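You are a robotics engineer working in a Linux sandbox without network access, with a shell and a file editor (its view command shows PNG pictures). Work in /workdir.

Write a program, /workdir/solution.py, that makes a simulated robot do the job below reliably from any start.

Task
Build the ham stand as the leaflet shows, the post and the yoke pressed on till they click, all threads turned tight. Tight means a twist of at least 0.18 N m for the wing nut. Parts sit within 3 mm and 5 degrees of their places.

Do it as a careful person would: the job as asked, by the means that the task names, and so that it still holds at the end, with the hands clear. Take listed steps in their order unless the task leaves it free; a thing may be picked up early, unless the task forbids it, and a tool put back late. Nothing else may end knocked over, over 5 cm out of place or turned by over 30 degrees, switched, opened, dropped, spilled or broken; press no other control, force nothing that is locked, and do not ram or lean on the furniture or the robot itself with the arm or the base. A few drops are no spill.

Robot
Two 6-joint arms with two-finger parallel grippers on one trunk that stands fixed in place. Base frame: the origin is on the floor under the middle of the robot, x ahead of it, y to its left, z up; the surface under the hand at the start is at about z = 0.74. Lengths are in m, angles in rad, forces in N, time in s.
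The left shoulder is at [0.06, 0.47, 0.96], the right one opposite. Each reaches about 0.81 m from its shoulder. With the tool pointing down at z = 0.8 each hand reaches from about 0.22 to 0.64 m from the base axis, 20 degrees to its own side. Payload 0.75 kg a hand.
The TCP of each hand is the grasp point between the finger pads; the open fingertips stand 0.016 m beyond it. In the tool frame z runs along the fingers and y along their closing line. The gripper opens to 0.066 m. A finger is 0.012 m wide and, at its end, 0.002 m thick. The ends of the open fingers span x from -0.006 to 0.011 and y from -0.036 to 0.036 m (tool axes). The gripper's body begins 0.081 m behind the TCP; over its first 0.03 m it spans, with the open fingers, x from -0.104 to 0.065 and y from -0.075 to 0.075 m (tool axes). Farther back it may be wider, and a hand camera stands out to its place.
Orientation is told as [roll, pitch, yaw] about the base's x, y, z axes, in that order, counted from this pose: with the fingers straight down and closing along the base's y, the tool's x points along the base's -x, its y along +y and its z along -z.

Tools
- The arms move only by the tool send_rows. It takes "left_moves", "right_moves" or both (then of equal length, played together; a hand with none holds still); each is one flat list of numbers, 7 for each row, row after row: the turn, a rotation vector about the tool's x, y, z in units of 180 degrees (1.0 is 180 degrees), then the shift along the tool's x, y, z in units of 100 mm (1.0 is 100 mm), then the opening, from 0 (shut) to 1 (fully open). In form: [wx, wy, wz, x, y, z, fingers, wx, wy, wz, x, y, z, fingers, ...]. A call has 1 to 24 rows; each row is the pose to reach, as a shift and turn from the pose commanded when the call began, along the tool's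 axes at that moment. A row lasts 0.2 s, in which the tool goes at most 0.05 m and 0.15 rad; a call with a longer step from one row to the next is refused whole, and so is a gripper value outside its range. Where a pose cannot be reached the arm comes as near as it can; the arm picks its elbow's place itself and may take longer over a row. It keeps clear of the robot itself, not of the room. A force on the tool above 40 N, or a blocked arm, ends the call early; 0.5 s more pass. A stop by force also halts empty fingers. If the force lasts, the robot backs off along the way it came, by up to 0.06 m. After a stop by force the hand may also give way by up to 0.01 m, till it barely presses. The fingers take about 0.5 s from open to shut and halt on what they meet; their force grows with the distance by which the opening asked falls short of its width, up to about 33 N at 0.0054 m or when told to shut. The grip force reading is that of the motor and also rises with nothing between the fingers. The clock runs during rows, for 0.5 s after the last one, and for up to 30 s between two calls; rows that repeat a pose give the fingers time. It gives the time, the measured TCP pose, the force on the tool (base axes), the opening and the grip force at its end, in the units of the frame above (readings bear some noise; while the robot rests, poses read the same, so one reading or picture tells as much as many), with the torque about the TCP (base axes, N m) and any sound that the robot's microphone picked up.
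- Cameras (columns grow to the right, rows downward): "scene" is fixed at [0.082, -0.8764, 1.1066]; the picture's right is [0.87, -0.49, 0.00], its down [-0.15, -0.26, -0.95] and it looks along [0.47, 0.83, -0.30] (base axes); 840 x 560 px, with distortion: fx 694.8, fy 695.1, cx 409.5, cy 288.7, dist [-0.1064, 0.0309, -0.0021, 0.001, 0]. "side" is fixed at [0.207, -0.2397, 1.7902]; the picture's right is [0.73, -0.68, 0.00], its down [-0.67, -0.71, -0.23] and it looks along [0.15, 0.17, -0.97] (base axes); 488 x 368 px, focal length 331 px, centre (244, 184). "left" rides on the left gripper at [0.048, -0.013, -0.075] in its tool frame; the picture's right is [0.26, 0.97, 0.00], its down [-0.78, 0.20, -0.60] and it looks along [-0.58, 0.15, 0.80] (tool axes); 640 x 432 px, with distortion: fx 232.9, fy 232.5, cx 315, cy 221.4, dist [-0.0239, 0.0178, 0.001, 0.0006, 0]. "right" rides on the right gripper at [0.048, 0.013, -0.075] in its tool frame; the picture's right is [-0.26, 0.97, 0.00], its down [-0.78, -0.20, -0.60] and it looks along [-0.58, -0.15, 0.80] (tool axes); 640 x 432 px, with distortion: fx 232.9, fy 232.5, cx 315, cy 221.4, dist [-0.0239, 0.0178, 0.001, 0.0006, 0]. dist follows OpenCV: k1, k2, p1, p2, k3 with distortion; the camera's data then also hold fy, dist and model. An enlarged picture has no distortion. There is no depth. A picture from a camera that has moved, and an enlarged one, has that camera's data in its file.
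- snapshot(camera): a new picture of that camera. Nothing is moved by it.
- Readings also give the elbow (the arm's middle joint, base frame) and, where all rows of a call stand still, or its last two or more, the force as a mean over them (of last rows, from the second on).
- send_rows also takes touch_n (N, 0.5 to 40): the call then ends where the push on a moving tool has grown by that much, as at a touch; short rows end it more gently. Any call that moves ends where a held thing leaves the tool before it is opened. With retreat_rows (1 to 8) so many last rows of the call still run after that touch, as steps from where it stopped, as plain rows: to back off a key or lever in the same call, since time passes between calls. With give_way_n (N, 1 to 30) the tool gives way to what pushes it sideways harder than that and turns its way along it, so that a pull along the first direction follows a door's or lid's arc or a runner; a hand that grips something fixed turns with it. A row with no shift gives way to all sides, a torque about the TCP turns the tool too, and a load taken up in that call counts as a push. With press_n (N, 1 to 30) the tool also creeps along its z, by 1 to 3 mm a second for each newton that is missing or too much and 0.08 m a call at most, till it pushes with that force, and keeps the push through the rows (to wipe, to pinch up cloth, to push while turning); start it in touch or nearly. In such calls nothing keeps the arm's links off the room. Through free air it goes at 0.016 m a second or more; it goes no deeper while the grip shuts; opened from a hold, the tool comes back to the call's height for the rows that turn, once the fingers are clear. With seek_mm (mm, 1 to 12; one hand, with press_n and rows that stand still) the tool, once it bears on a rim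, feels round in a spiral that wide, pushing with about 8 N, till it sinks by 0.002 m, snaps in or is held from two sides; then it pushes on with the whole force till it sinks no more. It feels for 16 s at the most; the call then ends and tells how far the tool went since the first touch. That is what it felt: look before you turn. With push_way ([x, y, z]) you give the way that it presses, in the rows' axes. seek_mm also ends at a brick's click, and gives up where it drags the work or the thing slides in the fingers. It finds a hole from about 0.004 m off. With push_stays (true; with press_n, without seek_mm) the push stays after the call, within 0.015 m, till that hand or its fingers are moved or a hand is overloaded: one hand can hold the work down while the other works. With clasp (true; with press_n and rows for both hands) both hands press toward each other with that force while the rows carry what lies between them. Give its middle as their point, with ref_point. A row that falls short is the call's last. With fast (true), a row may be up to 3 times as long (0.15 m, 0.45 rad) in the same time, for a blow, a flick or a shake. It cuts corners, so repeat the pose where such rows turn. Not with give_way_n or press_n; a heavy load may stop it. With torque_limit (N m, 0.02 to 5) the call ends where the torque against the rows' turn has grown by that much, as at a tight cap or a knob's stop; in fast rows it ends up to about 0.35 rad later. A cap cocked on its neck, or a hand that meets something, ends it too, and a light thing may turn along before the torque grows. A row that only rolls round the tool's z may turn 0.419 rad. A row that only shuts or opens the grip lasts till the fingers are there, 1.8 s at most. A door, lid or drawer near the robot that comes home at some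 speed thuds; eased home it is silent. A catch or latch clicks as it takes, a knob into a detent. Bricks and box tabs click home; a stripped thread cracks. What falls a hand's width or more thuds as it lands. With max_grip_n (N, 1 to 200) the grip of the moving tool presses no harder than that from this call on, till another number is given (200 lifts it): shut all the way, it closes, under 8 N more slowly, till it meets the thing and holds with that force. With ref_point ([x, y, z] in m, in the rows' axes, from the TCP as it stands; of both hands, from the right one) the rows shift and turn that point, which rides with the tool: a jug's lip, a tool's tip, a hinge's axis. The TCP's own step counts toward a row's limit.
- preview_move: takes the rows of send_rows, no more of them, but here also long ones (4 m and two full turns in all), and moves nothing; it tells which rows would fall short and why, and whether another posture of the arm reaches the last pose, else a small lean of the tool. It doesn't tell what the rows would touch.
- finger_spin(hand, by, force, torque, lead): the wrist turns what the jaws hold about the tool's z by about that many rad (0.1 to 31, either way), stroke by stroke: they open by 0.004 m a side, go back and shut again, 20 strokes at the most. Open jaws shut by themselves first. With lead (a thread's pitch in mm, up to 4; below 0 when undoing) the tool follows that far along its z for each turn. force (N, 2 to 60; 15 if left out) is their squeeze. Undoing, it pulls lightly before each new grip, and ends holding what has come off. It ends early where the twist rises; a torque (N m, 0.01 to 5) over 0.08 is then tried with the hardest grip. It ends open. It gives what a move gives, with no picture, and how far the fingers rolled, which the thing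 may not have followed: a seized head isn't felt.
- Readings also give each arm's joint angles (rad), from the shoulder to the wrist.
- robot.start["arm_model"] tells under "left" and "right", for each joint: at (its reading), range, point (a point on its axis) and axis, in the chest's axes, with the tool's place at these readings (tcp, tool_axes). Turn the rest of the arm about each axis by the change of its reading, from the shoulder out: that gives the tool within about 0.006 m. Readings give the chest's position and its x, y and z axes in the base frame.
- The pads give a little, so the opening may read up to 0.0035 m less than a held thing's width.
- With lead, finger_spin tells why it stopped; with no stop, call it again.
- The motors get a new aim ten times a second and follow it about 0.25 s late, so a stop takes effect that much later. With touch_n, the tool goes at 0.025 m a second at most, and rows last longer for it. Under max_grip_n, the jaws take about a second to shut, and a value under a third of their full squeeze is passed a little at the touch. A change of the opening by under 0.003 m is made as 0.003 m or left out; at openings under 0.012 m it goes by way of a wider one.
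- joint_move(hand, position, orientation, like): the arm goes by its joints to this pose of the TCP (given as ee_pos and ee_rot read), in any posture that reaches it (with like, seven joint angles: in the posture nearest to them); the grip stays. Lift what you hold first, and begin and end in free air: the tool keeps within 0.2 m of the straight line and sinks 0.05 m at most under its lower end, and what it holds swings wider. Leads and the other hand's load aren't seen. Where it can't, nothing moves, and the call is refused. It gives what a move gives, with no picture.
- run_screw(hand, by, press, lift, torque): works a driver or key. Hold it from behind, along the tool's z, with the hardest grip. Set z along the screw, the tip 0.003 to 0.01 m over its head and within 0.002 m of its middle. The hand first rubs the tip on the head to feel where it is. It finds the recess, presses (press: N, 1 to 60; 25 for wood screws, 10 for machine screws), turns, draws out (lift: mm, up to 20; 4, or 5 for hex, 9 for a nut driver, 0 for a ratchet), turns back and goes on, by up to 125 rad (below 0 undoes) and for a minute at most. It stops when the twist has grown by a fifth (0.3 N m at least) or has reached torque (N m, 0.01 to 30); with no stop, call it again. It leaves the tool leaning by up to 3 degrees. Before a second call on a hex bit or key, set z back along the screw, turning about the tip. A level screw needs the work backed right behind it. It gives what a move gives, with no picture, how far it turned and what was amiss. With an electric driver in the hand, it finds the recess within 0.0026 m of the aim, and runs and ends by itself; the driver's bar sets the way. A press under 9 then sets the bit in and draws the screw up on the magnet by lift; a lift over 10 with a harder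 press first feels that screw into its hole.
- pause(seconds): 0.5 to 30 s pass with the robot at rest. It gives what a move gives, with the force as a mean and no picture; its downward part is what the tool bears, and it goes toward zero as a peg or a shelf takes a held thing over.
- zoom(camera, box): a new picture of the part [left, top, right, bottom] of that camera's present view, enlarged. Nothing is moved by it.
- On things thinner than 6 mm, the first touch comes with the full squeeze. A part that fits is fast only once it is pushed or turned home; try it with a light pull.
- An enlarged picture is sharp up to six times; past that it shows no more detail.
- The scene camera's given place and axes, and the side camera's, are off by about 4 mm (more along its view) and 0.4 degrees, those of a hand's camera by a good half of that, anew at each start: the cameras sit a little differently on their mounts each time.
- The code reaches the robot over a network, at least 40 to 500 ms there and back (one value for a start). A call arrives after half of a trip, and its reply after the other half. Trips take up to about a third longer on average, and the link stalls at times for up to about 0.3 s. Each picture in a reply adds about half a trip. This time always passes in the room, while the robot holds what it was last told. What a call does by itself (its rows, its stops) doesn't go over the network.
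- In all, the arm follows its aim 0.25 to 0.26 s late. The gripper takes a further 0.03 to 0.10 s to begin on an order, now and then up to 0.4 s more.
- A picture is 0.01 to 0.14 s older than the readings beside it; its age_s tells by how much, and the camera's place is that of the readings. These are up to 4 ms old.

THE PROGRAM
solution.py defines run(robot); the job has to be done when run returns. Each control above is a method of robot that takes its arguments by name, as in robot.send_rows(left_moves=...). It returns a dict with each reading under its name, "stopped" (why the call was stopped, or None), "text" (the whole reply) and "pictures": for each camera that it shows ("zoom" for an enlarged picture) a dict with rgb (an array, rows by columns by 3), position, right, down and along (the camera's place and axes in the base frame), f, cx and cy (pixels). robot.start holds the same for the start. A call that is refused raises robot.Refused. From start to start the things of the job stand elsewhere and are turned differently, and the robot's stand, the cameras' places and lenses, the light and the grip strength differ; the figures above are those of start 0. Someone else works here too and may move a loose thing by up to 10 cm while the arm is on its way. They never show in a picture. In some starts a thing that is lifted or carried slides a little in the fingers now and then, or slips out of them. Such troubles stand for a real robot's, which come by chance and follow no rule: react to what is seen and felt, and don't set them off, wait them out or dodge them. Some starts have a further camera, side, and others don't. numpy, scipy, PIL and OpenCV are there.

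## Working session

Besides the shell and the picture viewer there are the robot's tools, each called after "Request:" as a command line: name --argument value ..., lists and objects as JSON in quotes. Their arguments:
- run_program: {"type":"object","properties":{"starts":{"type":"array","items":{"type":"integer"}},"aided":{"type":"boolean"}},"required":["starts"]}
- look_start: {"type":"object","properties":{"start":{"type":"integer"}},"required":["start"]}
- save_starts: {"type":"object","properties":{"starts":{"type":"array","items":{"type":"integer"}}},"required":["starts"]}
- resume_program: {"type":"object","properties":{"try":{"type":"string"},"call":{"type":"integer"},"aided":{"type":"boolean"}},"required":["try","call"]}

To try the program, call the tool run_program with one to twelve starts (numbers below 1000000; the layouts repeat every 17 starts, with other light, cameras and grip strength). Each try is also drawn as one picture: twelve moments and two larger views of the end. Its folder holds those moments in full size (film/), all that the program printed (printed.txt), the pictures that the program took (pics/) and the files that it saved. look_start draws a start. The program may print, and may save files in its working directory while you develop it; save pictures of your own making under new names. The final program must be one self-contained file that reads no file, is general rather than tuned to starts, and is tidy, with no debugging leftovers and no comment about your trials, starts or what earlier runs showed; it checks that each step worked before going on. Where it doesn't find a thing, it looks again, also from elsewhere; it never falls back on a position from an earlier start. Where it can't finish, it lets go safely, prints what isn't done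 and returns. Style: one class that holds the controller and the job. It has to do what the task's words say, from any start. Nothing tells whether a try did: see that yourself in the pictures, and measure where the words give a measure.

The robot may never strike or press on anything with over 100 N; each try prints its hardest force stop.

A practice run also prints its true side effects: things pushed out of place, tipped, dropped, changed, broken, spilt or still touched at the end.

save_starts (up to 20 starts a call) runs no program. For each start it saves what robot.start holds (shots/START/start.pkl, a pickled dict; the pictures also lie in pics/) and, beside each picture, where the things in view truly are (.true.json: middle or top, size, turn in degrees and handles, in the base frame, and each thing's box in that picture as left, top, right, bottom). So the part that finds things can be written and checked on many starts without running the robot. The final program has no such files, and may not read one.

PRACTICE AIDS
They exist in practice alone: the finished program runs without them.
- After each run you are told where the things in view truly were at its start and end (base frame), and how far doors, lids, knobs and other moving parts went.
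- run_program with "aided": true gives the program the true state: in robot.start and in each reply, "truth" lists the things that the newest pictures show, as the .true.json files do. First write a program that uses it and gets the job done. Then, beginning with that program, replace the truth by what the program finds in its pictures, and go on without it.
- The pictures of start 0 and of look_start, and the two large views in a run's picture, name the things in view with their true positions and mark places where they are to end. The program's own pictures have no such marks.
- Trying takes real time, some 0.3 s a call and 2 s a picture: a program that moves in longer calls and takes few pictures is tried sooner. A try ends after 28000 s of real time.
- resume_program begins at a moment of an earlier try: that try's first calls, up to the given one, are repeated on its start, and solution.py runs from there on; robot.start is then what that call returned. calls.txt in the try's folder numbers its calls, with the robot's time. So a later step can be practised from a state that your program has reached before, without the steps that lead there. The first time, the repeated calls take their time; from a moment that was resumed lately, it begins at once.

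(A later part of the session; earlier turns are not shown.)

```bash
cd /workdir; cat src/c_state.py
```

```text
# ---------------------------------------------------------------- the controller

SEEN, PROVEN, SURE, PLAIN = 0.42, 0.55, 0.7, 0.8
FINEST = 0.33 * MM
APPROACH, LIFT, BERTH, CIRCLING = 0.055, 0.03, 0.008, 0.002
RISES = (0.04, 0.09, 0.14, 0.2, 0.27)
SLANTS = [(0, 0), (0.15, 0), (0.35, 0), (0.2, 0.2), (0.2, -0.2), (0.02, 0.15), (0.02, -0.15)]
ASKEW = np.radians(18)
PATIENCE = 10
WANDER = np.array([1.5, 1.5, 2, 3, 3, 3]) * 1e-3
ARM_ERRORS = np.r_[np.radians([1.2, 1.2, 1.2, 3.5, 1.2, 3.5]), np.radians([0, 0.15, 0.3, 0.4, 0.4, 0]), WANDER]
ON_SUPPORT = spread((1, 1, 0.001), (0.001, 0.001, 1.5))
IN_HAND = spread((1, 0.2, 1), (0.6, 2, 0.6))
ANY_WAY, LEANING = spread(1, 2), spread(0.6, 0.8)
COARSE, FINE = spread((1.5, 1.5, 1), 2), spread((0.5, 0.5, 1), 0.8)

# Poses of the left hand, mirrored for the right: place, turn towards the middle, lean ahead and lean aside.
AT_REST = (0.3, 0.42, 1.03, 0, 0, 0)
VIEWS = [(0.27, 0.36, 1.04, 0, 0.2, 0), (0.27, 0.1, 1.04, 0.2, 0.2, 0), (0.45, 0.1, 1.03, 0.2, 0.25, 0),
         (0.48, 0.38, 1.03, 0, 0.25, 0)]
MORE_VIEWS = [(0.27, 0.23, 1.06, 0, 0.3, 0), (0.38, 0.22, 1.06, 0, 0.2, 0), (0.28, 0.0, 1.04, 0.4, 0.3, 0),
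              (0.5, 0.24, 1.05, 0, 0.35, 0), (0.36, 0.5, 1.05, 0, 0.2, 0), (0.52, 0.46, 1.02, 1.3, 0.3, 0)]


class HamStand:
    """The robot's picture of the scene, its moves and the job."""

    def __init__(self, robot):
        self.robot, self.reply, self.clicked, self.surveyed = robot, robot.start, False, False
        self.nodes, self.P, self.cameras = [], np.zeros((0, 0)), {}
        self.arms = [self.add_arm(name) for name in SIDES]
        for name in ('side', 'scene'):
            if name in robot.start['pictures']:
                self.add_camera(name, None, spread((3.5, 3.5, 7), 0.3))
        self.things = [self.add_thing(kind) for kind in [*SHAPES, 'nut']]
        self.board = self.things[0]
        self.assembly = self.board.model
        self.unknown, self.berth = np.ones(VOXELS.shape[:3], bool), BERTH

    # ------------------------------------------------------------ a tree of frames under one Kalman filter

    def add_node(self, name, parent, T, deviations, **more):
        first = len(self.P)
        self.P = np.pad(self.P, (0, len(deviations)))
        self.P[first:, first:] = np.diag(np.square(deviations))
        node = Bag(name=name, parent=parent, T=T, at=slice(first, len(self.P)), basis=np.eye(6), errors=None, **more)
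        self.nodes.append(node)
        return node

    def add_arm(self, name):
        """An arm's errors are, for each joint, an offset, a sag under torque and a part that wanders with posture."""
        shoulder = shift(np.add(self.robot.start['chest position'], (0.06, 0.47 * SIDES[name], 0)))
        base = self.add_node(name + ' shoulder', None, shoulder, spread(2, 0.3))
        arm = self.add_node(name, base, np.eye(4), ARM_ERRORS, shoulder=shoulder, held=None, leg=None, command=None,
                            sightings=0, opening=1.0, gap=self.robot.start[name + '_finger_gap'])
        arm.errors, arm.q = np.zeros(18), self.joints_in(self.robot.start, arm)
        arm.tool = self.add_node(name + ' tool', arm, shift(FINGERS_OFF_AXIS), spread((0.5, 0.5, 1), 0.3))
        self.refresh(arm)
        arm.camera = self.add_camera(name, arm, spread((1.8, 1.8, 4), 0.2))
        return arm

    def add_camera(self, name, arm, deviations):
        lens = view_of(self.robot.start['pictures'][name])
        T = inv(self.pose(arm.tool)) @ lens.T if arm else lens.T
        self.cameras[name] = self.add_node(name, arm.tool if arm else None, T, deviations, lens=lens, arm=arm)
        return self.cameras[name]

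    def add_thing(self, kind):
        return self.add_node(kind, None, np.eye(4), ANY_WAY, model=edge_model(*SHAPES[kind]), found=False, seat=None,
                             fast=False, sought=False, slack=ON_SUPPORT, doubts=np.zeros((2, 1000)))

    @staticmethod
    def joints_in(reply, arm):
        mirror = -SIDES[arm.name]
        return np.delete(reply[arm.name + '_joint angles'], 2) * [mirror, 1, 1, mirror, 1, mirror]

    @staticmethod
    def load_of(arm):
        return PARTS[arm.held.name].mass if arm.held else 0.0

    def refresh(self, arm):
        torque = mechanics(arm.q, self.load_of(arm))[1]
        weights = np.c_[np.eye(6), np.diag(torque), np.eye(6)]
        arm.slip = weights @ arm.errors
        arm.T = tool_of(arm.q + arm.slip)
        arm.basis = np.kron(np.eye(2), arm.T[:3, :3].T) @ mechanics(arm.q + arm.slip)[0] @ weights

    def sense(self, arm, q):
        """Takes in new joint readings; the wandering errors are the less certain the farther the joints went."""
        moved = abs(q - arm.q)
        kept, wander = np.exp(-moved.sum() / 1.5), np.arange(arm.at.stop - 6, arm.at.stop)
        arm.errors[12:] *= kept
        self.P[wander] *= kept
        self.P[:, wander] *= kept
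        self.P[wander, wander] += (1 - kept ** 2) * WANDER ** 2 + 0.2 * np.minimum(moved, 0.0015) ** 2
        arm.q = q
        self.refresh(arm)

    def note(self, reply):
        self.reply = reply
        self.clicked |= any(sound in str(reply.get('heard')) for sound in ('snap', 'click'))
        for arm in self.arms:
            arm.gap = reply[arm.name + '_finger_gap']
            self.sense(arm, self.joints_in(reply, arm))
        return reply

    def pose(self, node):
        return self.pose(node.parent) @ node.T if node.parent else node.T

    def sensitivity(self, node, viewer, point):
        """How a point of a node moves, as another node sees it, with the filter's state."""
        A = np.zeros((6, len(self.P)))
        for link, sign in ((node, 1), (viewer, -1)):
            while link:
                A[:, link.at] += sign * carry_over(self.pose(link), point) @ link.basis
                link = link.parent
        return A

    def update(self, A, fit):
        """Takes in a fit; as the filter is linear, no single one may shrink the uncertainty more than tenfold."""
        PA = self.P @ A.T
        gain = PA @ inv(np.eye(6) + 1.01 * fit.information @ A @ PA)
        change = gain @ fit.pull
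        self.P -= gain @ fit.information @ PA.T
        self.P = (self.P + self.P.T) / 2
        for node in self.nodes:
            if node.errors is None:
                node.T = node.T @ nudge(np.eye(4), change[node.at])
            else:
                node.errors += change[node.at]
                self.refresh(node)

    def loosen(self, thing, deviations):
        """Grants that a thing may have moved about its middle; the deviations are in the axes of what bears it."""
        A = inv(carry_over(thing.T, apply(thing.T, thing.model.centre))) * deviations
        self.P[thing.at, thing.at] += A @ A.T

    def put(self, thing, parent, T, slack, amount):
        """Notes that a thing now is at T, on the table, on another thing or in a hand, and which ways it can move."""
        thing.parent, thing.T = parent, inv(self.pose(parent)) @ T if parent else T
        thing.found, thing.slack = True, slack
        self.P[thing.at], self.P[:, thing.at] = 0, 0
        self.loosen(thing, amount * slack + spread(0.1, 0.1))

    # ------------------------------------------------------------ looking

    def take(self, camera, points=None):
        """A whole picture, or an enlarged one around some points."""
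        if points is None:
            picture = self.robot.snapshot(camera=camera.name)['pictures'][camera.name]
        else:
            lens = camera.lens
            lens.T = self.pose(camera)
            pixels, depth = project(lens, points)
            pixels, least = pixels.clip(0, lens.size), max(1 / 6, lens.f * FINEST / max(np.median(depth), 0.05))
            size = lens.size * min(1, max(least, *(np.ptp(pixels, axis=0) * 1.15 + 24) / lens.size))
            corner = np.clip((pixels.min(0) + pixels.max(0) - size) / 2, 0, lens.size - size)
            part = [int(v) for v in (*corner, *(corner + size))]
            picture = self.robot.zoom(camera=camera.name, box=part)['pictures']['zoom']
        view = view_of(picture)
        view.camera, view.T = camera, self.pose(camera)
        return view

    def corners(self, *things):
        return np.concatenate([apply(self.pose(thing), thing.model.corners) for thing in things])

    def screens(self, view, but=None):
        """What may stand in the way of a view, each as body, pose and margin."""
        screens = [(thing.model, self.pose(thing), (0.8 if self.holder(thing) else -0.3) * MM) for thing in self.things
                   if thing.found and thing is not but and not (thing.fast and but is self.board)]
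        for arm in self.arms:
            T, own = self.pose(arm.tool), view.camera is arm.camera
            screens.append((body_of(finger_solids(arm.gap)), T, (0.8 if own else 4) * MM))
            if not own:
                forearm = self.pose(arm.parent) @ joint_frames(arm.q + arm.slip)[2]
                screens += [(PALM_BODY, T, 8 * MM), (FOREARM_BODY, forearm, 10 * MM)]
        return screens

    def measure(self, view, thing):
        """Fits a thing where it is expected, or else near by. Gives the score, or None if it is out of sight.

        The board is fitted together with all that is mounted on it, and never to the edges of a held part. As its long
        edges also fit at wrong places, it has to fit well while its place is vague.
        """
        T, screens = self.pose(thing), self.screens(view, thing)
        model = self.assembly if thing is self.board else thing.model
        held = view.camera.arm and view.camera.arm.held
        view.covered = None
        if held and held is not thing:
            view.covered = cv2.dilate(silhouette(view, held.model, self.pose(held)), np.ones((5, 5)))
        A = self.sensitivity(thing, view.camera, T[:3, 3])
        covariance = A @ self.P @ A.T + np.diag(spread(0.05, 0.05) ** 2)
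        fit = fit_edges(view, model, T, covariance, screens)
        if fit and fit.score < SURE:
            axes = (T @ inv(thing.T))[:3, :3]
            moves = carry_over(frame(apply(T, thing.model.centre), axes), T[:3, 3]) * 5 * thing.slack
            moved = fit_edges(view, model, T, covariance + moves @ moves.T, screens)
            if moved and moved.score > max(SEEN + 0.05, fit.score + 0.08) and moved.count > 0.7 * fit.count:
                self.loosen(thing, 5 * thing.slack)
                fit = moved
        vague = thing is self.board and np.trace(covariance[:3, :3]) > (9 * MM) ** 2
        if not fit or fit.score < (SURE if vague else SEEN):
            return 0 if fit and fit.count > 40 else None
        self.update(A, fit)
        view.T = self.pose(view.camera)
        return fit.score

    def measure_fingers(self, arm):
        """Finds how the camera sits on the hand from the outline of the open fingers, if that shows well."""
        T, ends = self.pose(arm.tool), finger_ends(arm.gap)
        view = self.take(arm.camera, apply(T, box((-8, 25), (-45, 45), (-20, 20)) * MM))
        A = self.sensitivity(arm.tool, arm.camera, T[:3, 3])
        guesses = [shift(depth * MM * view.T[:3, Z]) @ T for depth in (0, -6, 6)]
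        fit, guess = best_of((fit_edges(view, ends, guess, A @ self.P @ A.T, []), guess) for guess in guesses)
        if fit and fit.score > PLAIN:
            fit.pull += fit.information @ offset(T, guess)
            self.update(A, fit)
            arm.sightings += 1

    def blobs_like(self, view, thing):
        """Unexplained patches of a thing's colour and size, each with the best resting poses for its outline."""
        view.colours = view.colours or colours_of(view)
        known, hands = np.ones(view.size[::-1], bool), np.zeros(view.size[::-1], bool)
        for body, T, margin in self.screens(view, thing):
            if body is not self.board.model:
                covered = cv2.dilate(silhouette(view, body, T), np.ones((5, 5))) > 0
                known, hands = known & ~covered, hands | covered & (margin > 0)
        part, board = PARTS[thing.name], np.zeros_like(known)
        if self.board.found and thing is not self.board:
            board = cv2.dilate(silhouette(view, self.board.model, self.pose(self.board)), np.ones((3, 3))) > 0
        mask = known & view.colours[part.colour] & ~(board & (part.colour == 'wood'))
        count, labels, stats, centres = cv2.connectedComponentsWithStats(
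            cv2.morphologyEx(np.uint8(mask), cv2.MORPH_OPEN, np.ones((3, 3))))
        blobs, clear = [], np.pad((view.colours['table'] | board) & known | ~known & ~hands, 6)
        for k in range(1, count):
            blob = labels == k
            level = BOARD_TOP if board[blob].mean() > 0.7 else TABLE
            place = point_at(view, centres[k], level + 0.012)
            share = stats[k, cv2.CC_STAT_AREA] * (project(view, place)[1] / view.f / MM) ** 2 / part.area
            if 0.2 < place[0] < 0.8 and abs(place[1]) < 0.62 and 0.2 < share < 3:
                away = cv2.distanceTransform(np.pad(np.uint8(~blob), 6, constant_values=1), cv2.DIST_L2, 3)
                if clear[(away > 2) & (away < 6)].mean() > (0.4 if thing is self.board else 0.7):
                    rests = [(raised(T, level), period) for T, period in part.rests + part.stands]
                    blobs.append(outline_matches(view, thing.model, rests, place, blob, known))
        return sorted((matches for matches in blobs if matches[0][0] > 0.6), key=lambda matches: -matches[0][0])

    def search(self, view, thing):
        """Seeks a missing thing in a whole picture and checks the likely places in enlarged ones."""
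        if thing.seat and self.find_on_seat(view.camera, thing):
            return True
        for matches in self.blobs_like(view, thing)[:3]:
            guesses = []
            for rating, T in matches:
                if rating > matches[0][0] - 0.2 and all(norm(offset(T, other)[3:]) > 0.3 for other in guesses):
                    guesses.append(T)
            near = self.take(view.camera, apply(guesses[0], thing.model.corners))
            fits = [(self.try_guess(near, thing, T), T) for T in guesses[:8]]
            fit, T = best_of(fits)
            rivals = [other.score for other, guess in fits if other and norm(offset(guess, T)[3:]) > 1]
            if fit and fit.score > PROVEN and not (thing is self.board and fit.score < max(rivals, default=0) + 0.04):
                self.adopt(near, thing, fit, T, ON_SUPPORT)
                view.T = near.T
                return True
        return False

    def find_on_seat(self, camera, thing):
        """Seeks a part where it was put on; on a pin or a stud it may have turned by any angle."""
        T, play = self.pose(thing), thing.seat.play
        view = self.take(camera, self.corners(thing))
        guesses = T @ ALL_ROUND[:12 if play[5] > np.radians(1) else 1]
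        fit, _ = best_of((self.try_guess(view, thing, guess), guess) for guess in guesses)
        if not fit or fit.score < PROVEN:
            return False
        self.put(thing, self.board, T @ turn(Z, heading(fit.T) - heading(T)), play, 3)
        thing.found = (self.measure(view, thing) or 0) > SEEN
        return thing.found

    def scan(self, camera, thing, place):
        """Seeks a part that may have fallen near a place and lie in any way, also leaning or on other things."""
        heights, model, spots = -grown(-self.room(thing).heights, 4 * MM), thing.model, []

        def guesses_in(view, place, reach):
            clues = clues_in(view, PARTS[thing.name].colour, self.screens(view, thing))
            return likely_poses(clues, thing, heights, place, reach)

        for rough in guesses_in(self.take(camera), place, 0.2):
            spot = apply(rough, model.centre)
            if len(spots) < 2 and all(norm(spot - other) > 0.03 for other in spots):
                spots.append(spot)
                view = self.take(camera, spot + box(*[(-0.8, 0.8)] * 3) * model.radius)
                guesses = guesses_in(view, spot, 0.03)[:5] + [rough]
                leaning, T = best_of((self.try_guess(view, thing, T, LEANING), T) for T in guesses)
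                guesses = [levelled(view, thing, T, heights) for T in guesses]
                level, L = best_of((self.try_guess(view, thing, T), T) for T in guesses)
                if level and level.score + 0.1 > max(SURE, leaning.score if leaning else 0):
                    return self.adopt(view, thing, level, L, ON_SUPPORT)
                if leaning and leaning.score > SURE:
                    return self.adopt(view, thing, leaning, T, LEANING)

    def try_guess(self, view, thing, T, slack=ON_SUPPORT):
        """Fits a thing from a pose whose outline roughly agrees with the picture; None if that ends in nonsense."""
        screens = self.screens(view, thing)
        points = edge_points(view, thing.model, T, screens, 5)
        if len(points.J) < 10:
            return None
        A = self.sensitivity(None, view.camera, T[:3, 3])
        J = points.J[:, :6] * (points.depth / view.f / (0.05 * thing.model.radius + 2.5 * MM))[:, None]
        prior = inv(A @ self.P @ A.T + np.diag((20 * slack + spread(0.3, 0.2)) ** 2)) + J.T @ J / len(J)
        fit = fit_edges(view, thing.model, T, inv(prior), screens)
        if fit and (thing is self.board or self.is_seated(thing, fit.T) or self.may_lie(view, thing, fit.T)):
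            return fit
        return None

    def may_lie(self, view, thing, T):
        """Whether a part at some pose is mostly in the picture, not inside other things, and level or propped up."""
        part = PARTS[thing.name]
        skin = apply(T, part.skin)
        depths = [distance_to(other.model, apply(inv(self.pose(other)), skin)).min()
                  for other in self.things if other.found and other is not thing]
        lean = np.degrees(norm(lean_off(thing.name, T, part.rests + part.stands + part.falls)))
        return (in_picture(view, *project(view, skin)).mean() > 0.7 and min(depths) > -6 * MM
                and lean < (70 if min(depths) < 6 * MM else 15))

    def is_seated(self, thing, T):
        """Whether a part at some pose stands on or over the seat that it was meant for."""
        if not thing.seat:
            return False
        error = (inv(self.pose(self.board) @ thing.seat.T) @ T)[:3, 3]
        return norm(error[:2]) < 0.008 and -0.008 < error[Z] < thing.seat.depth + 0.01 and T[Z, Z] > 0.96

    def adopt(self, view, thing, fit, guess, slack):
        """Notes that a missing thing has been found by a fit from some guess."""
        thing.seat = thing.seat if self.is_seated(thing, fit.T) else None
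        on_board = thing.seat or apply(fit.T, thing.model.corners)[:, 2].min() > TABLE + 0.012
        self.put(thing, self.board if on_board else None, guess, slack, 20)
        self.update(self.sensitivity(thing, view.camera, guess[:3, 3]), fit)
        view.T = self.pose(view.camera)
        self.measure(view, thing)

    def review(self, camera):
        """Takes a whole picture: checks the known things, seeks the missing ones and notes where the table is free."""
        view = self.take(camera)
        for thing in self.things:
            if thing.found and not thing.seat and not self.holder(thing):
                score = self.measure(view, thing)
                thing.found = score is None or not camera.arm or score > (PROVEN if thing is self.board else SEEN)
            if not thing.found and (self.board.found or thing is self.board):
                self.search(view, thing)
        view.T = self.pose(camera)
        pixels, depth = project(view, VOXELS)
        inside = in_picture(view, pixels, depth)
        pixels = tuple(np.rint(pixels[inside]).astype(int).T[::-1])
        free = (view.colours or colours_of(view))['table'][pixels]
        for thing in self.things:
            if thing.found and camera.arm and not self.holder(thing):
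                beside = grown(footprint(self.corners(thing)), 0.04)[cells_of(VOXELS[inside])]
                behind = cv2.dilate(silhouette(view, thing.model, self.pose(thing)), np.ones((5, 5)))[pixels]
                free |= behind & beside > 0
        self.unknown[inside] &= ~free
```

```bash
cd /workdir; cat dev/lg.sh; dev/lg.sh 047_start213 0 70 | cut -c1-200 | head -120; ls runs/047_start213 | head -20
```

```text
#!/bin/bash
# usage: lg.sh run from to [regex to drop]
awk -v a=$2 -v b=$3 '{n=substr($1,2)+0} n>=a && n<=b' /workdir/runs/$1*/log.txt | grep -vE "] thing |] arm |blobs|guess|${4:-zzzz}" | sed -E 's/ r[0-9]+\]/]/; s/ +/ /g; s/\[ /[/g; s/-0\. /0 /g; s/np\.float64//g' | cut -c1-${5:-170}
[3 6s] follow left miss [-1.9 1.3 -1.4 2. 1.5 -1.9] mm [0.1 -0.1 0.1] F [-0.1, -0.1, -0.3]
[3 6s] follow right miss [-5.1 -3.7 0.6 0. 1.5 -7.1] mm [-0.4 -1.4 0.7] F [-1.8, 0.0, -1.1]
[5 6s] v5 scene board 0.90 n 839 d [0. -0.4 -0.2 0 0 -0.2] m2 0 
[5 6s] adopt v5 board 0.90 [541. -21. 766.] up [0 0 1.]
[6 11s] follow left miss [3.5 0.5 -5.6 -0.9 3.7 4.1] mm [0.7 0.3 1.6] F [2.0, -1.8, 1.2]
[7 11s] fingers ['0.93', '0.93', '0.92'] [-4.2 0.76 3.46 1.33 -1.92 -0.18]
[8 11s] v8 left board 0.90 n 86 d [5.3 5. 4.7 2.5 -3. -2.8] m2 3 
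[9 11s] v9 left ring 0.75 n 203 d [0.1 0. -0.3 0 -0.1 0.1] m2 0 
[9 11s] adopt v9 ring 0.75 [322. 358. 744.] up [0. 0 1.]
[10 11s] v10 left cradle 0.77 n 376 d [0.8 -0.1 -0.7 -0.1 -0.1 0.2] m2 1 
[10 11s] adopt v10 cradle 0.75 [594. 337. 760.] up [0 0 1.]
[12 11s] v12 left brace 0.78 n 445 d [-0.1 0.1 0.1 0 0 0.2] m2 0 
[12 11s] adopt v12 brace 0.78 [348. 150. 749.] up [0. -1. 0.]
[13 11s] v13 left nut 0.73 n 217 d [0. 0 -0.1 0 0 -0.1] m2 0 
[13 11s] adopt v13 nut 0.73 [457. 300. 751.] up [0 0 1.]
[14 11s] v14 left nut 0.72 n 185 d [0. 0. 0 0 0 -0.1] m2 0 
[14 11s] adopt v14 nut 0.73 [587. 245. 751.] up [0 0 1.]
[15 24s] follow left miss [-2.7 2.1 0.5 3.4 -3. -2.6] mm [-0.1 -0.9 -0.8] F [1.7, -4.0, 1.1]
[16 24s] fingers ['0.90', '0.06', '0.08'] [-0.05 0.03 0.2 0.39 -0.64 -0.01]
[17 24s] v17 left board 0.92 n 160 d [-10.1 -14.6 -3.7 -0.1 0. -0.3] m2 6 
[17 24s] v17 left ring 0.59 0.57 n 56 d [0.2 -0.5 -0.3 0. 0 -0.2] m2 1 
[18 24s] v18 left post 0.68 0.68 n 703 d [0 0 -0.1 0 0 -0.1] m2 1 
[18 24s] adopt v18 post 0.69 [353. -121. 754.] up [1. 0 0.]
[18 24s] v17 left brace 0.75 n 100 d [0.7 1. -0.6 0 0. 0.1] m2 6 
[18 24s] v17 left nut 0.86 n 27 d [0. -0.3 -0.3 0 0.1 -0.1] m2 2 
[19 31s] follow left miss [2.1 -7.6 8.9 0.9 -2.6 -0.1] mm [-0.1 2.1 1.2] F [3.0, -2.2, 0.9]
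[20 31s] v20 left board 0.91 n 370 d [2.3 0.4 2.7 -0.1 -0.3 -0.1] m2 1 
[20 31s] v20 left cradle 0.85 n 88 d [-1.6 0.5 -0.4 0 0.1 0.1] m2 3 
[21 31s] v21 left bar 0.90 n 192 d [0 0.1 0 0 0. 0.2] m2 0 
[21 31s] adopt v21 bar 0.90 [654. -314. 747.] up [0 0. 1.]
[21 31s] v20 left nut 0.74 n 54 d [0.3 0.1 -0.2 0 0 -0.1] m2 1 
[21 31s] v20 left nut 0.80 n 35 d [-0.3 0.2 -0.1 0 0. 0. ] m2 2 
[22 37s] follow left miss [-2.1 2.1 -1.5 0 4.1 0.3] mm [-0.4 -0.4 -0.1] F [1.6, -1.5, -0.4]
[23 39s] follow right miss [-10.5 2.5 -3.6 4.9 1.7 -11.1] mm [1.2 -1.1 0.5] F [2.7, 0.3, 1.7]
[24 39s] fingers ['0.92', '0.92', '0.90'] [-0.29 2.35 0.55 -1.17 0.14 -0.69]
[25 39s] v25 right board 0.89 n 185 d [1.4 3.1 -8.1 -1.8 -0.6 2. ] m2 3 
[25 39s] v25 right post 0.80 n 203 d [1.9 1.7 -0.5 0.3 0.1 0. ] m2 2 
[25 39s] v25 right bar 0.90 n 36 d [0.5 1.2 -1.6 0.1 0.2 0.1] m2 1 
[26 44s] follow right miss [5.5 -5.9 6.6 -2.7 -2.1 2. ] mm [-2.2 -0.3 0.6] F [-2.3, -3.9, -3.0]
[27 44s] fingers ['0.93', '0.08', '0.12'] [-0.06 -0.01 0.13 -0.5 0.14 -0.19]
[28 44s] v28 right board 0.92 n 166 d [3.9 -2.5 11.6 0.1 -0.4 0. ] m2 6 
[28 44s] v28 right ring 0.55 0.53 n 30 d [-0.4 -0.1 0. 0. 0. 0. ] m2 1 
[28 44s] v28 right post 0.88 n 149 d [0.6 0.4 0. 0 0 0.1] m2 1 
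[28 44s] v28 right brace 0.93 n 93 d [-0.3 0.6 0.2 -0.1 0. -0.1] m2 3 
[30 51s] follow right miss [-5.3 10.7 -14.3 0.5 7.4 -4.9] mm [3. -0.9 -1.3] F [1.5, -0.7, -0.7]
[31 51s] v31 right board 0.91 n 383 d [-2.7 1.9 -1.2 0 0.2 0. ] m2 2 
[31 51s] v31 right cradle 0.73 n 109 d [-0.5 0 -1. -0.1 0.1 0 ] m2 2 
[31 51s] v31 right bar 0.94 n 66 d [0.4 0 0.4 0 0 0. ] m2 1 
[31 51s] v31 right nut 0.85 n 43 d [-0.2 0. 0 0 0. 0. ] m2 1 
[32 56s] follow right miss [4.3 1.8 -4.6 2.2 -0.5 3. ] mm [0.9 1.7 0.9] F [-0.2, 1.0, -1.1]
[33 56s] v33 scene board 0.90 n 226 d [0 0.2 0. 0 0. 0 ] m2 0 
[33 56s] v33 scene ring 0.82 n 35 d [0.6 0.4 -0.4 0 0 0 ] m2 1 
[33 56s] v33 scene cradle 0.77 n 87 d [-0.2 -0.8 -0.3 0 0 0 ] m2 1 
[33 56s] v33 scene brace 0.87 n 71 d [0 0.1 -0.2 0. 0 0 ] m2 1 
[33 56s] v33 scene bar 0.87 n 49 d [0 0 -0.1 0. 0. 0. ] m2 1 
[33 56s] v33 scene nut 0.92 n 25 d [0.1 0.1 0 0 0. 0.2] m2 3 
[33 56s] v33 scene nut 0.73 n 26 d [-0.1 -0.1 0 0 0 -0.1] m2 2 
[34 59s] follow left miss [5.6 -4. 1.8 -3. -3.9 5.8] mm [0.3 0.7 0.4] F [-1.9, 1.9, -1.4]
[35 59s] v35 left board 0.90 n 100 d [0 0. -0.2 -0.1 0.1 0.1] m2 2 
[35 59s] v35 left ring 0.79 n 45 d [1. 0.4 0.1 0.1 -0.1 -0.1] m2 2 
[35 59s] v35 left cradle 0.90 n 46 d [0 -0.2 0.2 0 0 0 ] m2 1 
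[35 59s] v35 left brace 0.82 n 102 d [-0.3 -0.1 0.4 0 0. 0 ] m2 1 
[35 59s] v35 left nut 0.65 0.71 n 30 d [0 0 0 0 0. 0.] m2 1 
[35 59s] v35 left nut 0.78 n 17 d [0 0.1 -0.2 0. 0. 0 ] m2 2 
[36 63s] follow left miss [0.2 -1.7 8.4 1.5 -6. 0.9] mm [0 0.8 -1.8] F [0.9, -2.9, 1.4]
[37 63s] v37 left board 0.93 n 157 d [-0.3 0.3 -0.2 0 0. 0.1] m2 1 
[37 63s] v37 left ring 0.58 0.59 n 56 d [0.7 0.4 0.2 0.1 0 0. ] m2 2 
[37 63s] v37 left post 0.76 n 161 d [0.4 -0.1 0.1 0 0. 0.1] m2 1 
[37 63s] v37 left brace 0.77 n 97 d [0.1 0.1 0 0. 0 0. ] m2 4 
[37 63s] v37 left nut 0.82 n 26 d [-0.1 0. -0.1 0 0. 0 ] m2 3 
[37 63s] v37 left nut 0.56 n 14 d [0 0. -0.1 0 0. 0. ] m2 2 
[38 67s] follow left miss [4.9 -0.8 -4.2 -1.4 10.1 2.1] mm [0.8 2.8 1.3] F [-3.3, 4.3, -3.3]
[39 67s] v39 left board 0.91 n 381 d [1.7 1.2 0.3 0.1 -0.1 0.1] m2 1 
[39 67s] v39 left cradle 0.83 n 87 d [-0.1 0 -0.3 0 0. 0 ] m2 1 
[39 67s] v39 left bar 0.88 n 32 d [-0.1 0 0 0. 0 0 ] m2 1 
[39 67s] v39 left nut 0.77 n 56 d [0.2 -0.1 -0.2 0 0 -0.1] m2 1 
[39 67s] v39 left nut 0.85 n 33 d [-0.1 0.1 -0.1 0 0. 0. ] m2 1 
[40 72s] follow left miss [3.3 0.5 3.1 -2.1 -5.3 4. ] mm [0.5 0.9 -1.1] F [2.5, 0.0, -0.4]
[41 72s] v41 left board 0.90 n 180 d [-0.4 1.1 -1.1 0.1 0. 0. ] m2 0 
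[41 72s] v41 left cradle 0.98 n 86 d [0 0. -0.1 0 0. 0. ] m2 0 
[41 72s] v41 left nut 0.87 n 34 d [0 0.1 -0.1 0. 0. 0 ] m2 1 
[42 75s] follow left miss [-10.5 -1.3 -4.4 2. 6.5 -6.7] mm [-0.8 -2.1 1.6] F [1.4, -1.2, 0.4]
[43 78s] follow right miss [-6.5 -2.6 1. 5.1 -1.2 -4.5] mm [0. -0.7 0.2] F [0.1, -0.8, 0.3]
[44 78s] v44 right board 0.91 n 166 d [0.3 1. 1.4 0.1 0 0 ] m2 0 
[44 78s] v44 right post 0.80 n 208 d [0.2 0.6 0.1 0. 0.1 0 ] m2 3 
[44 78s] v44 right bar 0.91 n 35 d [0.3 0.5 0.2 0 0 0.1] m2 1 
[45 82s] follow right miss [-2.2 -0.5 -3.2 -2.3 2.5 -0.1] mm [1.3 -0.6 1.3] F [1.5, 1.8, 0.0]
[46 82s] v46 right board 0.92 n 157 d [0.8 -2.7 -0.1 -0.2 0 -0.1] m2 2 
[46 82s] v46 right ring 0.54 0.53 n 26 d [-0.4 0 0.2 0. 0. 0.1] m2 1 
[46 82s] v46 right post 0.88 n 147 d [0.3 0.1 -0.2 0. 0 0.1] m2 1 
[46 82s] v46 right brace 0.94 n 118 d [0.1 0.1 0.1 0 0 0 ] m2 1 
[47 82s] v46 right nut 0.84 n 25 d [0.2 -0.1 -0.3 0 0. -0.1] m2 3 
[48 88s] follow right miss [-4.7 8.8 -12. 0.8 4.3 -4.7] mm [2.8 -0.6 -0.9] F [8.4, 8.0, 4.5]
[49 88s] v49 right board 0.92 n 380 d [-1.5 0.8 -0.4 0. 0.1 0.1] m2 1 
[49 88s] v49 right cradle 0.77 n 110 d [-0.3 0. -0.4 0 0. 0. ] m2 1 
[49 88s] v49 right bar 0.93 n 64 d [0.1 0 0.3 0 0 0. ] m2 1 
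[49 88s] v49 right nut 0.87 n 43 d [0 -0.1 -0.1 0. 0. 0. ] m2 1 
[50 92s] follow right miss [-1.4 -3.1 -3.9 -1.3 2.9 -3.6] mm [0.3 -0.8 2.6] F [-0.4, -0.4, -0.8]
[51 92s] v51 right board 0.87 n 148 d [-0.7 1.6 1.5 0.2 0 0.1] m2 1 
[52 92s] v51 right bar 0.83 n 67 d [0.2 0.2 0.2 0 0 0. ] m2 1 
[53 98s] follow right miss [4.5 -5.3 -1.2 -0.5 5.1 0.4] mm [-1.3 0.8 1.7] F [-2.6, 0.4, 0.0]
[54 98s] v54 scene board 0.90 n 225 d [0. 0. 0. 0 0 0.] m2 0 
[54 98s] v54 scene ring 0.84 n 36 d [0 -0.1 0. 0 0. -0.3] m2 1 
[54 98s] v54 scene cradle 0.76 n 87 d [0. -0.1 0 0 0 0. ] m2 1 
[54 98s] v54 scene post 0.87 n 19 d [0.1 -0.1 -0.1 0 0 0. ] m2 0 
[54 98s] v54 scene brace 0.87 n 71 d [0 0.1 0 0. 0 0 ] m2 1 
[54 98s] v54 scene bar 0.89 n 49 d [0 -0.1 -0.1 0. 0. 0. ] m2 1 
[54 98s] v54 scene nut 0.96 n 25 d [0. 0. 0 0 0. 0.1] m2 2 
[54 98s] v54 scene nut 0.70 n 25 d [0 -0.1 0 0 0 -0.1] m2 3 
[54 98s] SAVED 
[54 98s] > find yoke
[54 98s] > pick ring left g6 seat 0 goal [0.34 0.32 0.74] lean 10
[55 104s] follow left miss [-3.8 1.4 0.5 4.1 2.2 -4.2] mm [-0.9 -0.2 -0.4] F [0.8, -0.8, -2.2]
[56 104s] v56 left ring 0.01 0.06 n 171 d [-0.4 0.2 -0.1 0. 0. 0. ] REJ 
[56 104s] TROUBLE the ring is not where it was [('step', 2186), ('find', 2052), ('park', 2087), ('carry', 2078), ('pick', 1733), ('reach', 1700), ('confirm', 1686)]
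[58 107s] > find ring
[59 107s] v59 left board 0.92 n 42 d [1.2 0.1 1.3 0. -0.2 0. ] m2 0 
[60 107s] v60 left ring 0.76 n 178 d [0 0 0.1 0. 0 0.2] m2 0 
[60 107s] adopt v60 ring 0.75 [381. 380. 744.] up [0. 0. 1.]
[60 107s] v59 left cradle 0.65 0.65 n 115 d [-1.2 -1.3 -1.1 0. 0.1 -0.1] m2 2 
calls.txt
film
film.png
log.txt
moves.pkl
pics
printed.txt
snap004.pkl
snap005.pkl
snap007.pkl
snap008.pkl
snap009.pkl
snap010.pkl
snap011.pkl
snap012.pkl
snap013.pkl
snap014.pkl
snap016.pkl
snap017.pkl
snap018.pkl
```

```bash
cd /workdir; cat dev/wrap.py; cat dev/ed.py; cat dev/mix.py; cat dev/dry.py
```

```text
"""dev wrapper: logs, overlays, checkpoints"""
import sys,time,pickle,glob,os,traceback,gzip
import main
from main import *
np.set_printoptions(linewidth=200,suppress=True,precision=2)
TRUE=dict(board='ham stand board',ring='glide ring',cradle='swivel cradle',post='wooden post',brace='wooden brace',yoke='hoof yoke',bar='clamp bar',nut='wing nut')
class Spy:
    def __init__(s,r): s.r=r; s.start=r.start; s.Refused=r.Refused; s.n=0; s.log=None
    def __getattr__(s,k):
        f=getattr(s.r,k)
        def g(**a):
            r=f(**a); s.n+=1; s.last=r
            odd=[l for l in r.get('text','').split('\n') if l.strip() and not l.startswith(('clock','left_','right_','chest','left joints','right joints'))]; keys={a:r[a] for a in r if a not in s.start and 'mean force' not in a and 'joints allow' not in a}
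            if k not in('zoom','snapshot') and (odd or keys or r.get('stopped')): s.log('  !!',k,r.get('stopped'),keys,' | '.join(odd)[:400])
            return r
        return g
class Dev(HamStand):
    def __init__(s,robot,run=None,call=None):
        s.f=open('log.txt','w',buffering=1); s.t0=time.time(); s.np_=0; s.view=None; s.reply=robot.start
        spy=Spy(robot); spy.log=s.log
        if run:
            s.robot=spy; spy.n=call; s.__dict__.update(undump(glob.glob(f'/workdir/runs/{run}*/state{call:03d}.pkl')[0])); s.view=None
            for t in s.things: t.__dict__.setdefault('fast',bool(t.seat))
            reattach(s)
            for a in s.arms: a.__dict__.setdefault('leg',None)
        else: super().__init__(spy)
        ff=main.fit_edges
        def fe(view,model,guess,cov,screens):
            r=ff(view,model,guess,cov,screens)
            if r: r.guess=guess; r.cov=cov
            s.fits.append((model,r,screens,guess)); return r
        main.fit_edges=fe; s.fits=[]
    def log(s,*a): print('[%d %.0fs r%.0f]'%(s.robot.n,s.reply['clock'],time.time()-s.t0),*a,file=s.f)
    def flush(s):
        v=s.view
        if v is not None:
            im=((v.rgb[...,::-1]/255.)**.7*255).astype(np.uint8).copy()
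            for pix,col in v.marks:
                for u in pix: cv2.circle(im,tuple(np.rint(u*16).astype(int)),11,col,-1,cv2.LINE_AA,4)
            cv2.putText(im,'%d %s %s'%(v.id,v.camera.name,' '.join(v.notes)),(3,14),0,.45,(0,0,0),3); cv2.putText(im,'%d %s %s'%(v.id,v.camera.name,' '.join(v.notes)),(3,14),0,.45,(0,255,255),1)
            cv2.imwrite('v%03d.jpg'%v.id,im,[1,88])
    def take(s,camera,points=None):
        v=super().take(camera,points); v.id=s.robot.n; v.marks=[]; v.notes=[]; s.view=v; s.flush()
        s.dump('snap%03d.pkl'%v.id,shot=Bag(rgb=v.rgb,f=v.f,centre=v.centre,T=v.T,camera=camera)); return v
    def mark(s,view,model,T,screens,col,note):
        view.marks.append((edge_points(view,model,T,screens,4).pixels,col)); view.notes.append(note); s.view=view; s.flush()
    def update(s,A,fit):
        C=A@s.P@A.T; g=fit.pull; H=fit.information
        try: s.m2=g@np.linalg.lstsq(H+H@C@H,g,rcond=1e-12)[0]
        except Exception: s.m2=-1
        s.used=fit; super().update(A,fit)
    def measure(s,view,thing):
        s.fits=[]; s.used=None; r=super().measure(view,thing)
        if r is not None:
            f=s.used or s.fits[0][1]; d=offset(f.guess,f.T); d[:3]=apply(f.T,thing.model.centre)-apply(f.guess,thing.model.centre)
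            s.log('   v%d %s %s'%(view.id,view.camera.name,thing.name),' '.join('%.2f'%x[1].score for x in s.fits if x[1]),'n',f.count,'d',(d*np.r_[[1e3]*3,[57.3]*3]).round(1),'m2 %.0f'%s.m2 if s.used else 'REJ','MOVED' if len(s.fits)>1 and s.used is s.fits[1][1] else '')
            s.mark(view,s.fits[0][0],s.pose(thing),s.screens(view,thing),(255,0,255) if s.used else (0,0,255),'%s %.2f'%(thing.name,r))
        return r
    def measure_fingers(s,arm):
        s.fits=[]; T=arm.camera.T.copy(); super().measure_fingers(arm)
        s.log('fingers',[f[1] and '%.2f'%f[1].score for f in s.fits],offset(T,arm.camera.T)*1e3)
        s.mark(s.view,s.fits[-1][0],s.pose(arm.tool),[],(255,0,255),'fingers')
    def try_guess(s,view,thing,T,*a):
        f=super().try_guess(view,thing,T,*a); s.log('   guess v%d'%view.id,thing.name,T[:3,3],'lean' if a else '',T[2,:3],f and '%.2f %d'%(f.score,f.count)); return f
    def adopt(s,view,thing,fit,guess,slack):
        super().adopt(view,thing,fit,guess,slack); T=s.pose(thing); s.log('  adopt v%d'%view.id,thing.name,'%.2f'%fit.score,'LEAN' if slack is LEANING else '',(apply(T,thing.model.centre)*1e3).round(),'up',T[2,:3])
    def blobs_like(s,view,thing):
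        b=super().blobs_like(view,thing); s.log('  blobs v%d'%view.id,thing.name,[(round(float(m[0][0]),2),m[0][1][:2,3].round(2).tolist()) for m in b]); return b
    def follow(s,*paths,**k):
        super().follow(*paths,**k)
        for arm,p in paths: s.log('  follow',arm.name,'miss',((arm.q-p[-1])*1e3).round(1),'mm',((tool_of(arm.q)-tool_of(p[-1]))[:3,3]*1e3).round(1),'F',s.reply[arm.name+'_force'])
    def send(s,tracks,**k):
        q0=[a.q for a,_ in tracks]; c0=[a.command for a,_ in tracks]; r=super().send(tracks,**k)
        with open('moves.pkl','ab') as f:
            for (a,rows),q,c in zip(tracks,q0,c0): pickle.dump(dict(n=s.robot.n,arm=a.name,q0=q,c0=c,rows=np.array(rows),q=a.q,load=s.load_of(a),F=s.reply[a.name+'_force'],M=s.reply[a.name+'_ft_torque'],caller=sys._getframe(1).f_code.co_name,free=sys._getframe(1).f_locals.get('free')),f)
        return r
    def report(s):
        for t in s.things:
            T=s.pose(t); s.log('thing',t.name,t.found,(apply(T,t.model.centre)*1e3).round(1),'yaw %.1f'%np.degrees(np.arctan2(T[1,0],T[0,0])),'tilt %.1f'%np.degrees(tilt(T)))
        for a in s.arms: s.log('arm',a.name,np.degrees(a.errors[:12]),'base',offset(a.shoulder,a.parent.T)*1e3,'tool',offset(np.eye(4),a.tool.T)*1e3)
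    def dump(s,name,**more):
        d={k:v for k,v in s.__dict__.items() if k not in('robot','f','t0','view','fits','used','args','shot','error','assembly')}; d.update(more); d['reply']={k:v for k,v in s.reply.items() if k!='pictures'}
        names={id(t.model):t.name for t in s.things}; names.update({id(c.lens.rgb):'none' for c in s.cameras.values()}); names.update({id(c.lens.channels):'none' for c in s.cameras.values()})
        names.update({id(x):k for k,x in enumerate(SEATS)})
        class Pk(pickle.Pickler):
            def persistent_id(p,o): return names.get(id(o))
        with gzip.open(name,'wb',1) as f: Pk(f).dump(d)
    def save(s,tag='',**more):
        s.dump('state%03d.pkl'%s.robot.n,**more); s.log('SAVED',tag)
def reattach(s):
    s.__dict__.setdefault("berth",BERTH); s.__dict__.setdefault("surveyed",True)
    for t in s.things:
        if t.parent is not None and t.parent is not s.board and t.seat: t.T=inv(s.pose(s.board))@s.pose(t); t.parent=s.board
    s.assembly=joined([(s.board.model,UPRIGHT)]+[(t.model,t.T) for t in s.things if t.__dict__.get('fast')])
MODELS={}
def undump(name):
    class Up(pickle.Unpickler):
        def persistent_load(p,k):
            if isinstance(k,int): return SEATS[k]
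            if k!='none' and k not in MODELS: MODELS[k]=edge_model(*SHAPES[k])
            return MODELS.get(k)
    return Up(gzip.open(name,'rb')).load()
def snap(run,k,cls=HamStand):
    """state and view as they were when picture k was taken"""
    s=cls.__new__(cls); s.__dict__.update(undump(glob.glob(f'/workdir/runs/{run}*/snap{k:03d}.pkl')[0])); w=s.shot; reattach(s)
    v=view_of(dict(rgb=w.rgb,f=w.f,cx=w.centre[0]+.5,cy=w.centre[1]+.5,position=w.T[:3,3],right=w.T[:3,0],down=w.T[:3,1],along=w.T[:3,2])); v.camera=w.camera; v.colours=None
    return s,v
def paint(v,items,up=1):
    im=cv2.resize(((v.rgb[...,::-1]/255.)**.7*255).astype(np.uint8),None,fx=up,fy=up,interpolation=cv2.INTER_CUBIC)
    for m,T,sc in items:
        for u in edge_points(v,m,T,sc,3).pixels: cv2.circle(im,tuple(np.rint(((u+.5)*up-.5)*16).astype(int)),10,(255,0,255),-1,cv2.LINE_AA,4)
    return im
def _trace(name,fmt):
    def f(s,*a,**k):
        s.log('>',name,fmt(s,*a,**k)); s.dump('state%03d.pkl'%s.robot.n,args=a); return getattr(HamStand,name)(s,*a,**k)
    setattr(Dev,name,f)
def _leg(l): return '%s g%d seat %d'%(l.arm.name,l.index[1],bool(l.seat))+' goal %s'%l.goal[:3,3].round(3)
_trace('pick',lambda s,t,l:t.name+' '+_leg(l)+' lean %.0f'%np.degrees(tilt(s.pose(t)@l.hold)))
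_trace('set_down',lambda s,t,l:t.name)
_trace('insert',lambda s,t,l:t.name+' lean %.0f'%np.degrees(tilt(l.goal@l.hold)))
_trace('press_home',lambda s,t:t.name)
_trace('slide',lambda s,p:'%s -> %s'%(apply(p[0],MORTISE*MM).round(3),apply(p[-1],MORTISE*MM).round(3)))
def _wrap(name,fmt):
    def f(s,*a,**k):
        r=getattr(HamStand,name)(s,*a,**k); s.log('  ',name,fmt(s,r,*a,**k)); return r
    setattr(Dev,name,f)
U=np.r_[[1e3]*3,[57.3]*3]
_wrap('set_fingers',lambda s,r,a,g:'%s ask %.1f gap %.1f F %.1f'%(a.name,g*1e3,a.gap*1e3,s.reply[a.name+'_grip_force']))
_wrap('height_over',lambda s,r,a,seat,goal:(s.off_seat(a.held,goal)*U).round(1))
_wrap('set_fast',lambda s,r,t,f:f and (t.name,(s.off_seat(t,t.seat.T)*U).round(1)))
_wrap('centre',lambda s,r,t,h:round(h*1e3,1))
_wrap('push',lambda s,r,a,T,f,*b,**k:'%s N: left %s F %s'%(f,(offset(T,s.pose(a.tool))*U).round(1),s.reply[a.name+'_force']))
_wrap('press',lambda s,r,a,f,p:'%s N: F %s z %.1f'%(f,s.reply[a.name+'_force'],s.pose(a.tool)[2,3]*1e3))
def _trim(s,arm,T,point,tol):
    e=lambda:(carry_over(shift(s.pose(arm.tool)[:3,3]),point)@offset(s.pose(arm.tool),T)*U).round(1); a=e(); q=arm.q
    r=HamStand.trim(s,arm,T,point,tol); s.log('   trim',a,'->',*((e(),((arm.q-q)*1e3).round(0)) if r else ['ok'])); return r
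Dev.trim=_trim
def _study(s,arm,seat):
    HamStand.study(s,arm,seat); t=arm.held; A=s.sensitivity(t,s.board,apply(s.pose(t),t.model.corners[:,2].min()*UP))[:2]; s.log('   doubt %.2f'%(1e3*np.sqrt(np.trace(A@s.P@A.T))))
Dev.study=_study

def _step(s):
    try: return HamStand.step(s)
    except Exception as e:
        s.log('TROUBLE',e,[(x.name,x.lineno) for x in traceback.extract_tb(e.__traceback__) if 'main' in x.filename]); s.dump('state%03d.pkl'%s.robot.n,args=()); raise
Dev.step=_step
def _survey(s):
    HamStand.survey(s); s.report(); s.save()
Dev.survey=_survey
_trace('tighten',lambda s,t:'')
_trace('inspect',lambda s:'')
_trace('scan',lambda s,c,t,p:t.name+' '+c.name)
_wrap('to_tip_over',lambda s,r,t,room:bool(r))
_trace('drag',lambda s,t,l:t.name+' %s %s lean %.0f'%(l.arm.name,l.way,np.degrees(tilt(s.pose(t)@l.hold))))
_trace('find',lambda s,t:t.name)
_wrap('roll',lambda s,r,a,q,g,**k:'to %.2f q6 %.3f M %.2f gap %.1f'%(q,a.q[5],s.twist(a),a.gap*1e3))
_wrap('find_on_seat',lambda s,r,c,t:r)
def go(robot,*a,cls=Dev):
    s=cls(robot,*a); main.PATIENCE=8
    try: s.work()
    except Exception: traceback.print_exc(file=sys.stdout)
    s.report(); s.save()
def resume(robot,*cases):
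    """picks the saved state that fits the moment"""
    def off(c):
        r=undump(glob.glob(f'/workdir/runs/{c[0]}*/state{c[1]:03d}.pkl')[0])['reply']
        return abs(np.subtract(r['left_ee_pos']+r['right_ee_pos'],robot.start['left_ee_pos']+robot.start['right_ee_pos'])).max()+1e-4*abs(r['clock']-robot.start['clock'])
    go(robot,*min(cases,key=off))
def sub(f,a,b,n=1):
    f=f if '/' in f else __import__('glob').glob('/workdir/src/'+f+'_*.py')[0]
    t=open(f).read(); assert t.count(a)==n,(f,a,t.count(a)); open(f,'w').write(t.replace(a,b))
import sys,cv2,glob,numpy as np
cols=int(sys.argv[1]); W=int(sys.argv[2]); ims=[]
for a in sys.argv[3:]:
    run,ks=a.split(':')
    for k in ks.split(','):
        f=glob.glob(f'/workdir/runs/{run}*/v{int(k):03d}.jpg')
        if f: ims.append(cv2.resize(cv2.imread(f[0]),(W,W*27//40),interpolation=cv2.INTER_AREA))
ims+=[0*ims[0]]*(-len(ims)%cols)
cv2.imwrite('/workdir/pics/a.png',np.vstack([np.hstack(ims[k:k+cols]) for k in range(0,len(ims),cols)]))
"""dry run of the planner: ideal moves, no pictures"""
from u3 import *
import sys
class Dry(HamStand):
    def follow(s,*paths,opening=None):
        for arm,p in paths:
            p=np.array(p)
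            if np.isnan(p).any(): raise RuntimeError('nan path')
            s.worst=min(s.worst,np.minimum(p-LOWEST,HIGHEST-p).min()); arm.q=p[-1]; s.refresh(arm)
            if opening is not None: arm.gap=opening*FULL_OPENING
    def send(s,*a,**k): pass
    def anchor(s,arm): pass
    def take(s,*a): return None
    def measure(s,v,t): return 1.
    def trim(s,*a): return False
    def set_fingers(s,arm,gap): arm.gap=gap or arm.leg.width-1e-3
    def peck(s,*a): return True
    start_thread=peck
    def sink(s,arm,seat,goal): s.glide(arm,s.over(arm,goal,0)); s.clicked=True; (seat.fastening and s.fastening_hold(Bag(seat=seat,parent=s.board,T=goal,name=seat.kind),0.)) if 0 else 0
    def check_seat(s,t,c): t.fast=True
    def tighten(s,nut):
        leg=s.fastening_hold(nut,CLEAR_OF_WINGS); s.reach(nut,leg); s.back_off(leg.arm); s.centre(nut,0); nut.fast=True; s.trace.append('tight'+leg.arm.name[0].upper())
    def pick(s,t,leg):
        s.n+=1
        if s.n==s.when and t.parent is None:
            for _ in range(200):
                d=s.rng.uniform(.04,.1); a=s.rng.uniform(0,7); T=s.pose(t); c=apply(T,t.model.centre)*[1,1,0]
                T=shift(c+[d*np.cos(a),d*np.sin(a),0])@turn(Z,s.rng.uniform(-1.8,1.8))@shift(-c)@T; r=s.room(t)
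                if free(s,t,T,.003): t.T=T; s.trace.append('MOVED'); s.travel(leg.arm,backed(s.pose(t)@leg.hold,APPROACH)) if 0 else 0; raise RuntimeError('moved')
        s.trace.append(t.name+leg.arm.name[0].upper()+('*' if leg.seat else '')); HamStand.pick(s,t,leg)
    def slide(s,p): s.trace.append('slide'); HamStand.slide(s,p)
    def recover(s):
        for a in s.arms:
            if a.leg and not a.held: s.back_off(a)
def free(s,t,T,m):
    r=s.room(t); P=apply(T,PARTS[t.name].skin); c=apply(T,t.model.centre)
    return not grown(np.uint8((r.heights>TABLE+MM)|r.taken),m)[cells_of(P)].any() and .3<c[0]<.68 and abs(c[1])<.47
def load(run,k=None):
    d=glob.glob(f'/workdir/runs/{run}*')[0]; f=f'{d}/state{k:03d}.pkl' if k else sorted(glob.glob(d+'/state*.pkl'))[0]
    s=HamStand.__new__(HamStand); s.__dict__.update(undump(f)); reattach(s); return s
def dry(s,seed,shuffle,when=None):
    s.__class__=Dry; s.trace=[]; s.worst=9; s.rng=rng=np.random.default_rng(seed); s.n=0; s.when=when; t0=time.time(); bad=0
    if shuffle:
        s.board.T=shift(np.r_[rng.uniform(-.02,.01),rng.uniform(-.03,.03),0])@s.board.T@turn(Z,rng.uniform(-.06,.06))
        for t in s.things[1:]*2:
            for _ in range(100):
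                T=s.pose(t); c=apply(T,t.model.centre)*[1,1,0]; T=shift(c+np.r_[rng.uniform(-shuffle,shuffle,2),0])@turn(Z,rng.uniform(-1,1)*(.3 if t.name=='post' else 3.2))@shift(-c)@T
                if free(s,t,T,.016): t.T=T; break
    s.first=plot(s)
    for _ in range(45):
        try:
            if s.step(): return True,' '.join(s.trace)+' | %.0fs room %.2f'%(time.time()-t0,s.worst)
        except RuntimeError as e:
            if str(e)!='moved':
                s.trace.append('!%s(%s)'%(e,'>'.join(x.name for x in traceback.extract_tb(e.__traceback__)[2:]))); bad+=1
                if bad>1: break
                try: s.recover()
                except RuntimeError: break
    return False,' '.join(s.trace)
if __name__=='__main__':
    for run,k in(('027_start103',None),('027_start110',167),('027_start110',None),('027_start108',None)): print(run,*dry(load(run,k),0,0),flush=True)
```

```bash
cd /workdir; grep -E "blobs.*yoke|guess.*yoke" runs/047_start213/log.txt | head -24 | cut -c1-160; python3 dev/mix.py 2 640 047_start213:25,44,51,54
```

```text
[12 11s r32]   blobs v8 yoke []
[18 24s r50]   blobs v17 yoke []
[20 31s r54]   blobs v20 yoke []
[25 39s r67]   blobs v25 yoke []
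[28 44s r74]   blobs v28 yoke [(0.82, [0.47, -0.62])]
[29 44s r76]    guess v29 yoke [ 0.47 -0.62  0.76]  [1. 0. 0.] 0.11 567
[29 44s r77]    guess v29 yoke [ 0.46 -0.6   0.76]  [1. 0. 0.] 0.15 600
[29 44s r78]    guess v29 yoke [ 0.51 -0.59  0.76]  [1. 0. 0.] 0.14 565
[29 44s r79]    guess v29 yoke [ 0.49 -0.59  0.74]  [0. 0. 1.] 0.13 681
[29 44s r80]    guess v29 yoke [ 0.48 -0.62  0.76]  [1. 0. 0.] 0.09 667
[29 44s r81]    guess v29 yoke [ 0.52 -0.6   0.76]  [1. 0. 0.] 0.16 628
[29 44s r82]    guess v29 yoke [ 0.48 -0.59  0.74]  [0. 0. 1.] 0.14 713
[29 44s r83]    guess v29 yoke [ 0.5  -0.57  0.76]  [1. 0. 0.] 0.14 611
[31 51s r87]   blobs v31 yoke []
[33 56s r92]   blobs v33 yoke []
[35 59s r95]   blobs v35 yoke []
[37 63s r100]   blobs v37 yoke []
[39 67s r103]   blobs v39 yoke []
[41 72s r107]   blobs v41 yoke []
[44 78s r111]   blobs v44 yoke []
[46 82s r116]   blobs v46 yoke [(0.81, [0.47, -0.62])]
[47 82s r117]    guess v47 yoke [ 0.47 -0.62  0.76]  [1. 0. 0.] 0.12 637
[47 82s r117]    guess v47 yoke [ 0.46 -0.6   0.76]  [1. 0. 0.] 0.13 597
[47 82s r117]    guess v47 yoke [ 0.52 -0.59  0.76]  [1. 0. 0.] 0.16 573
```

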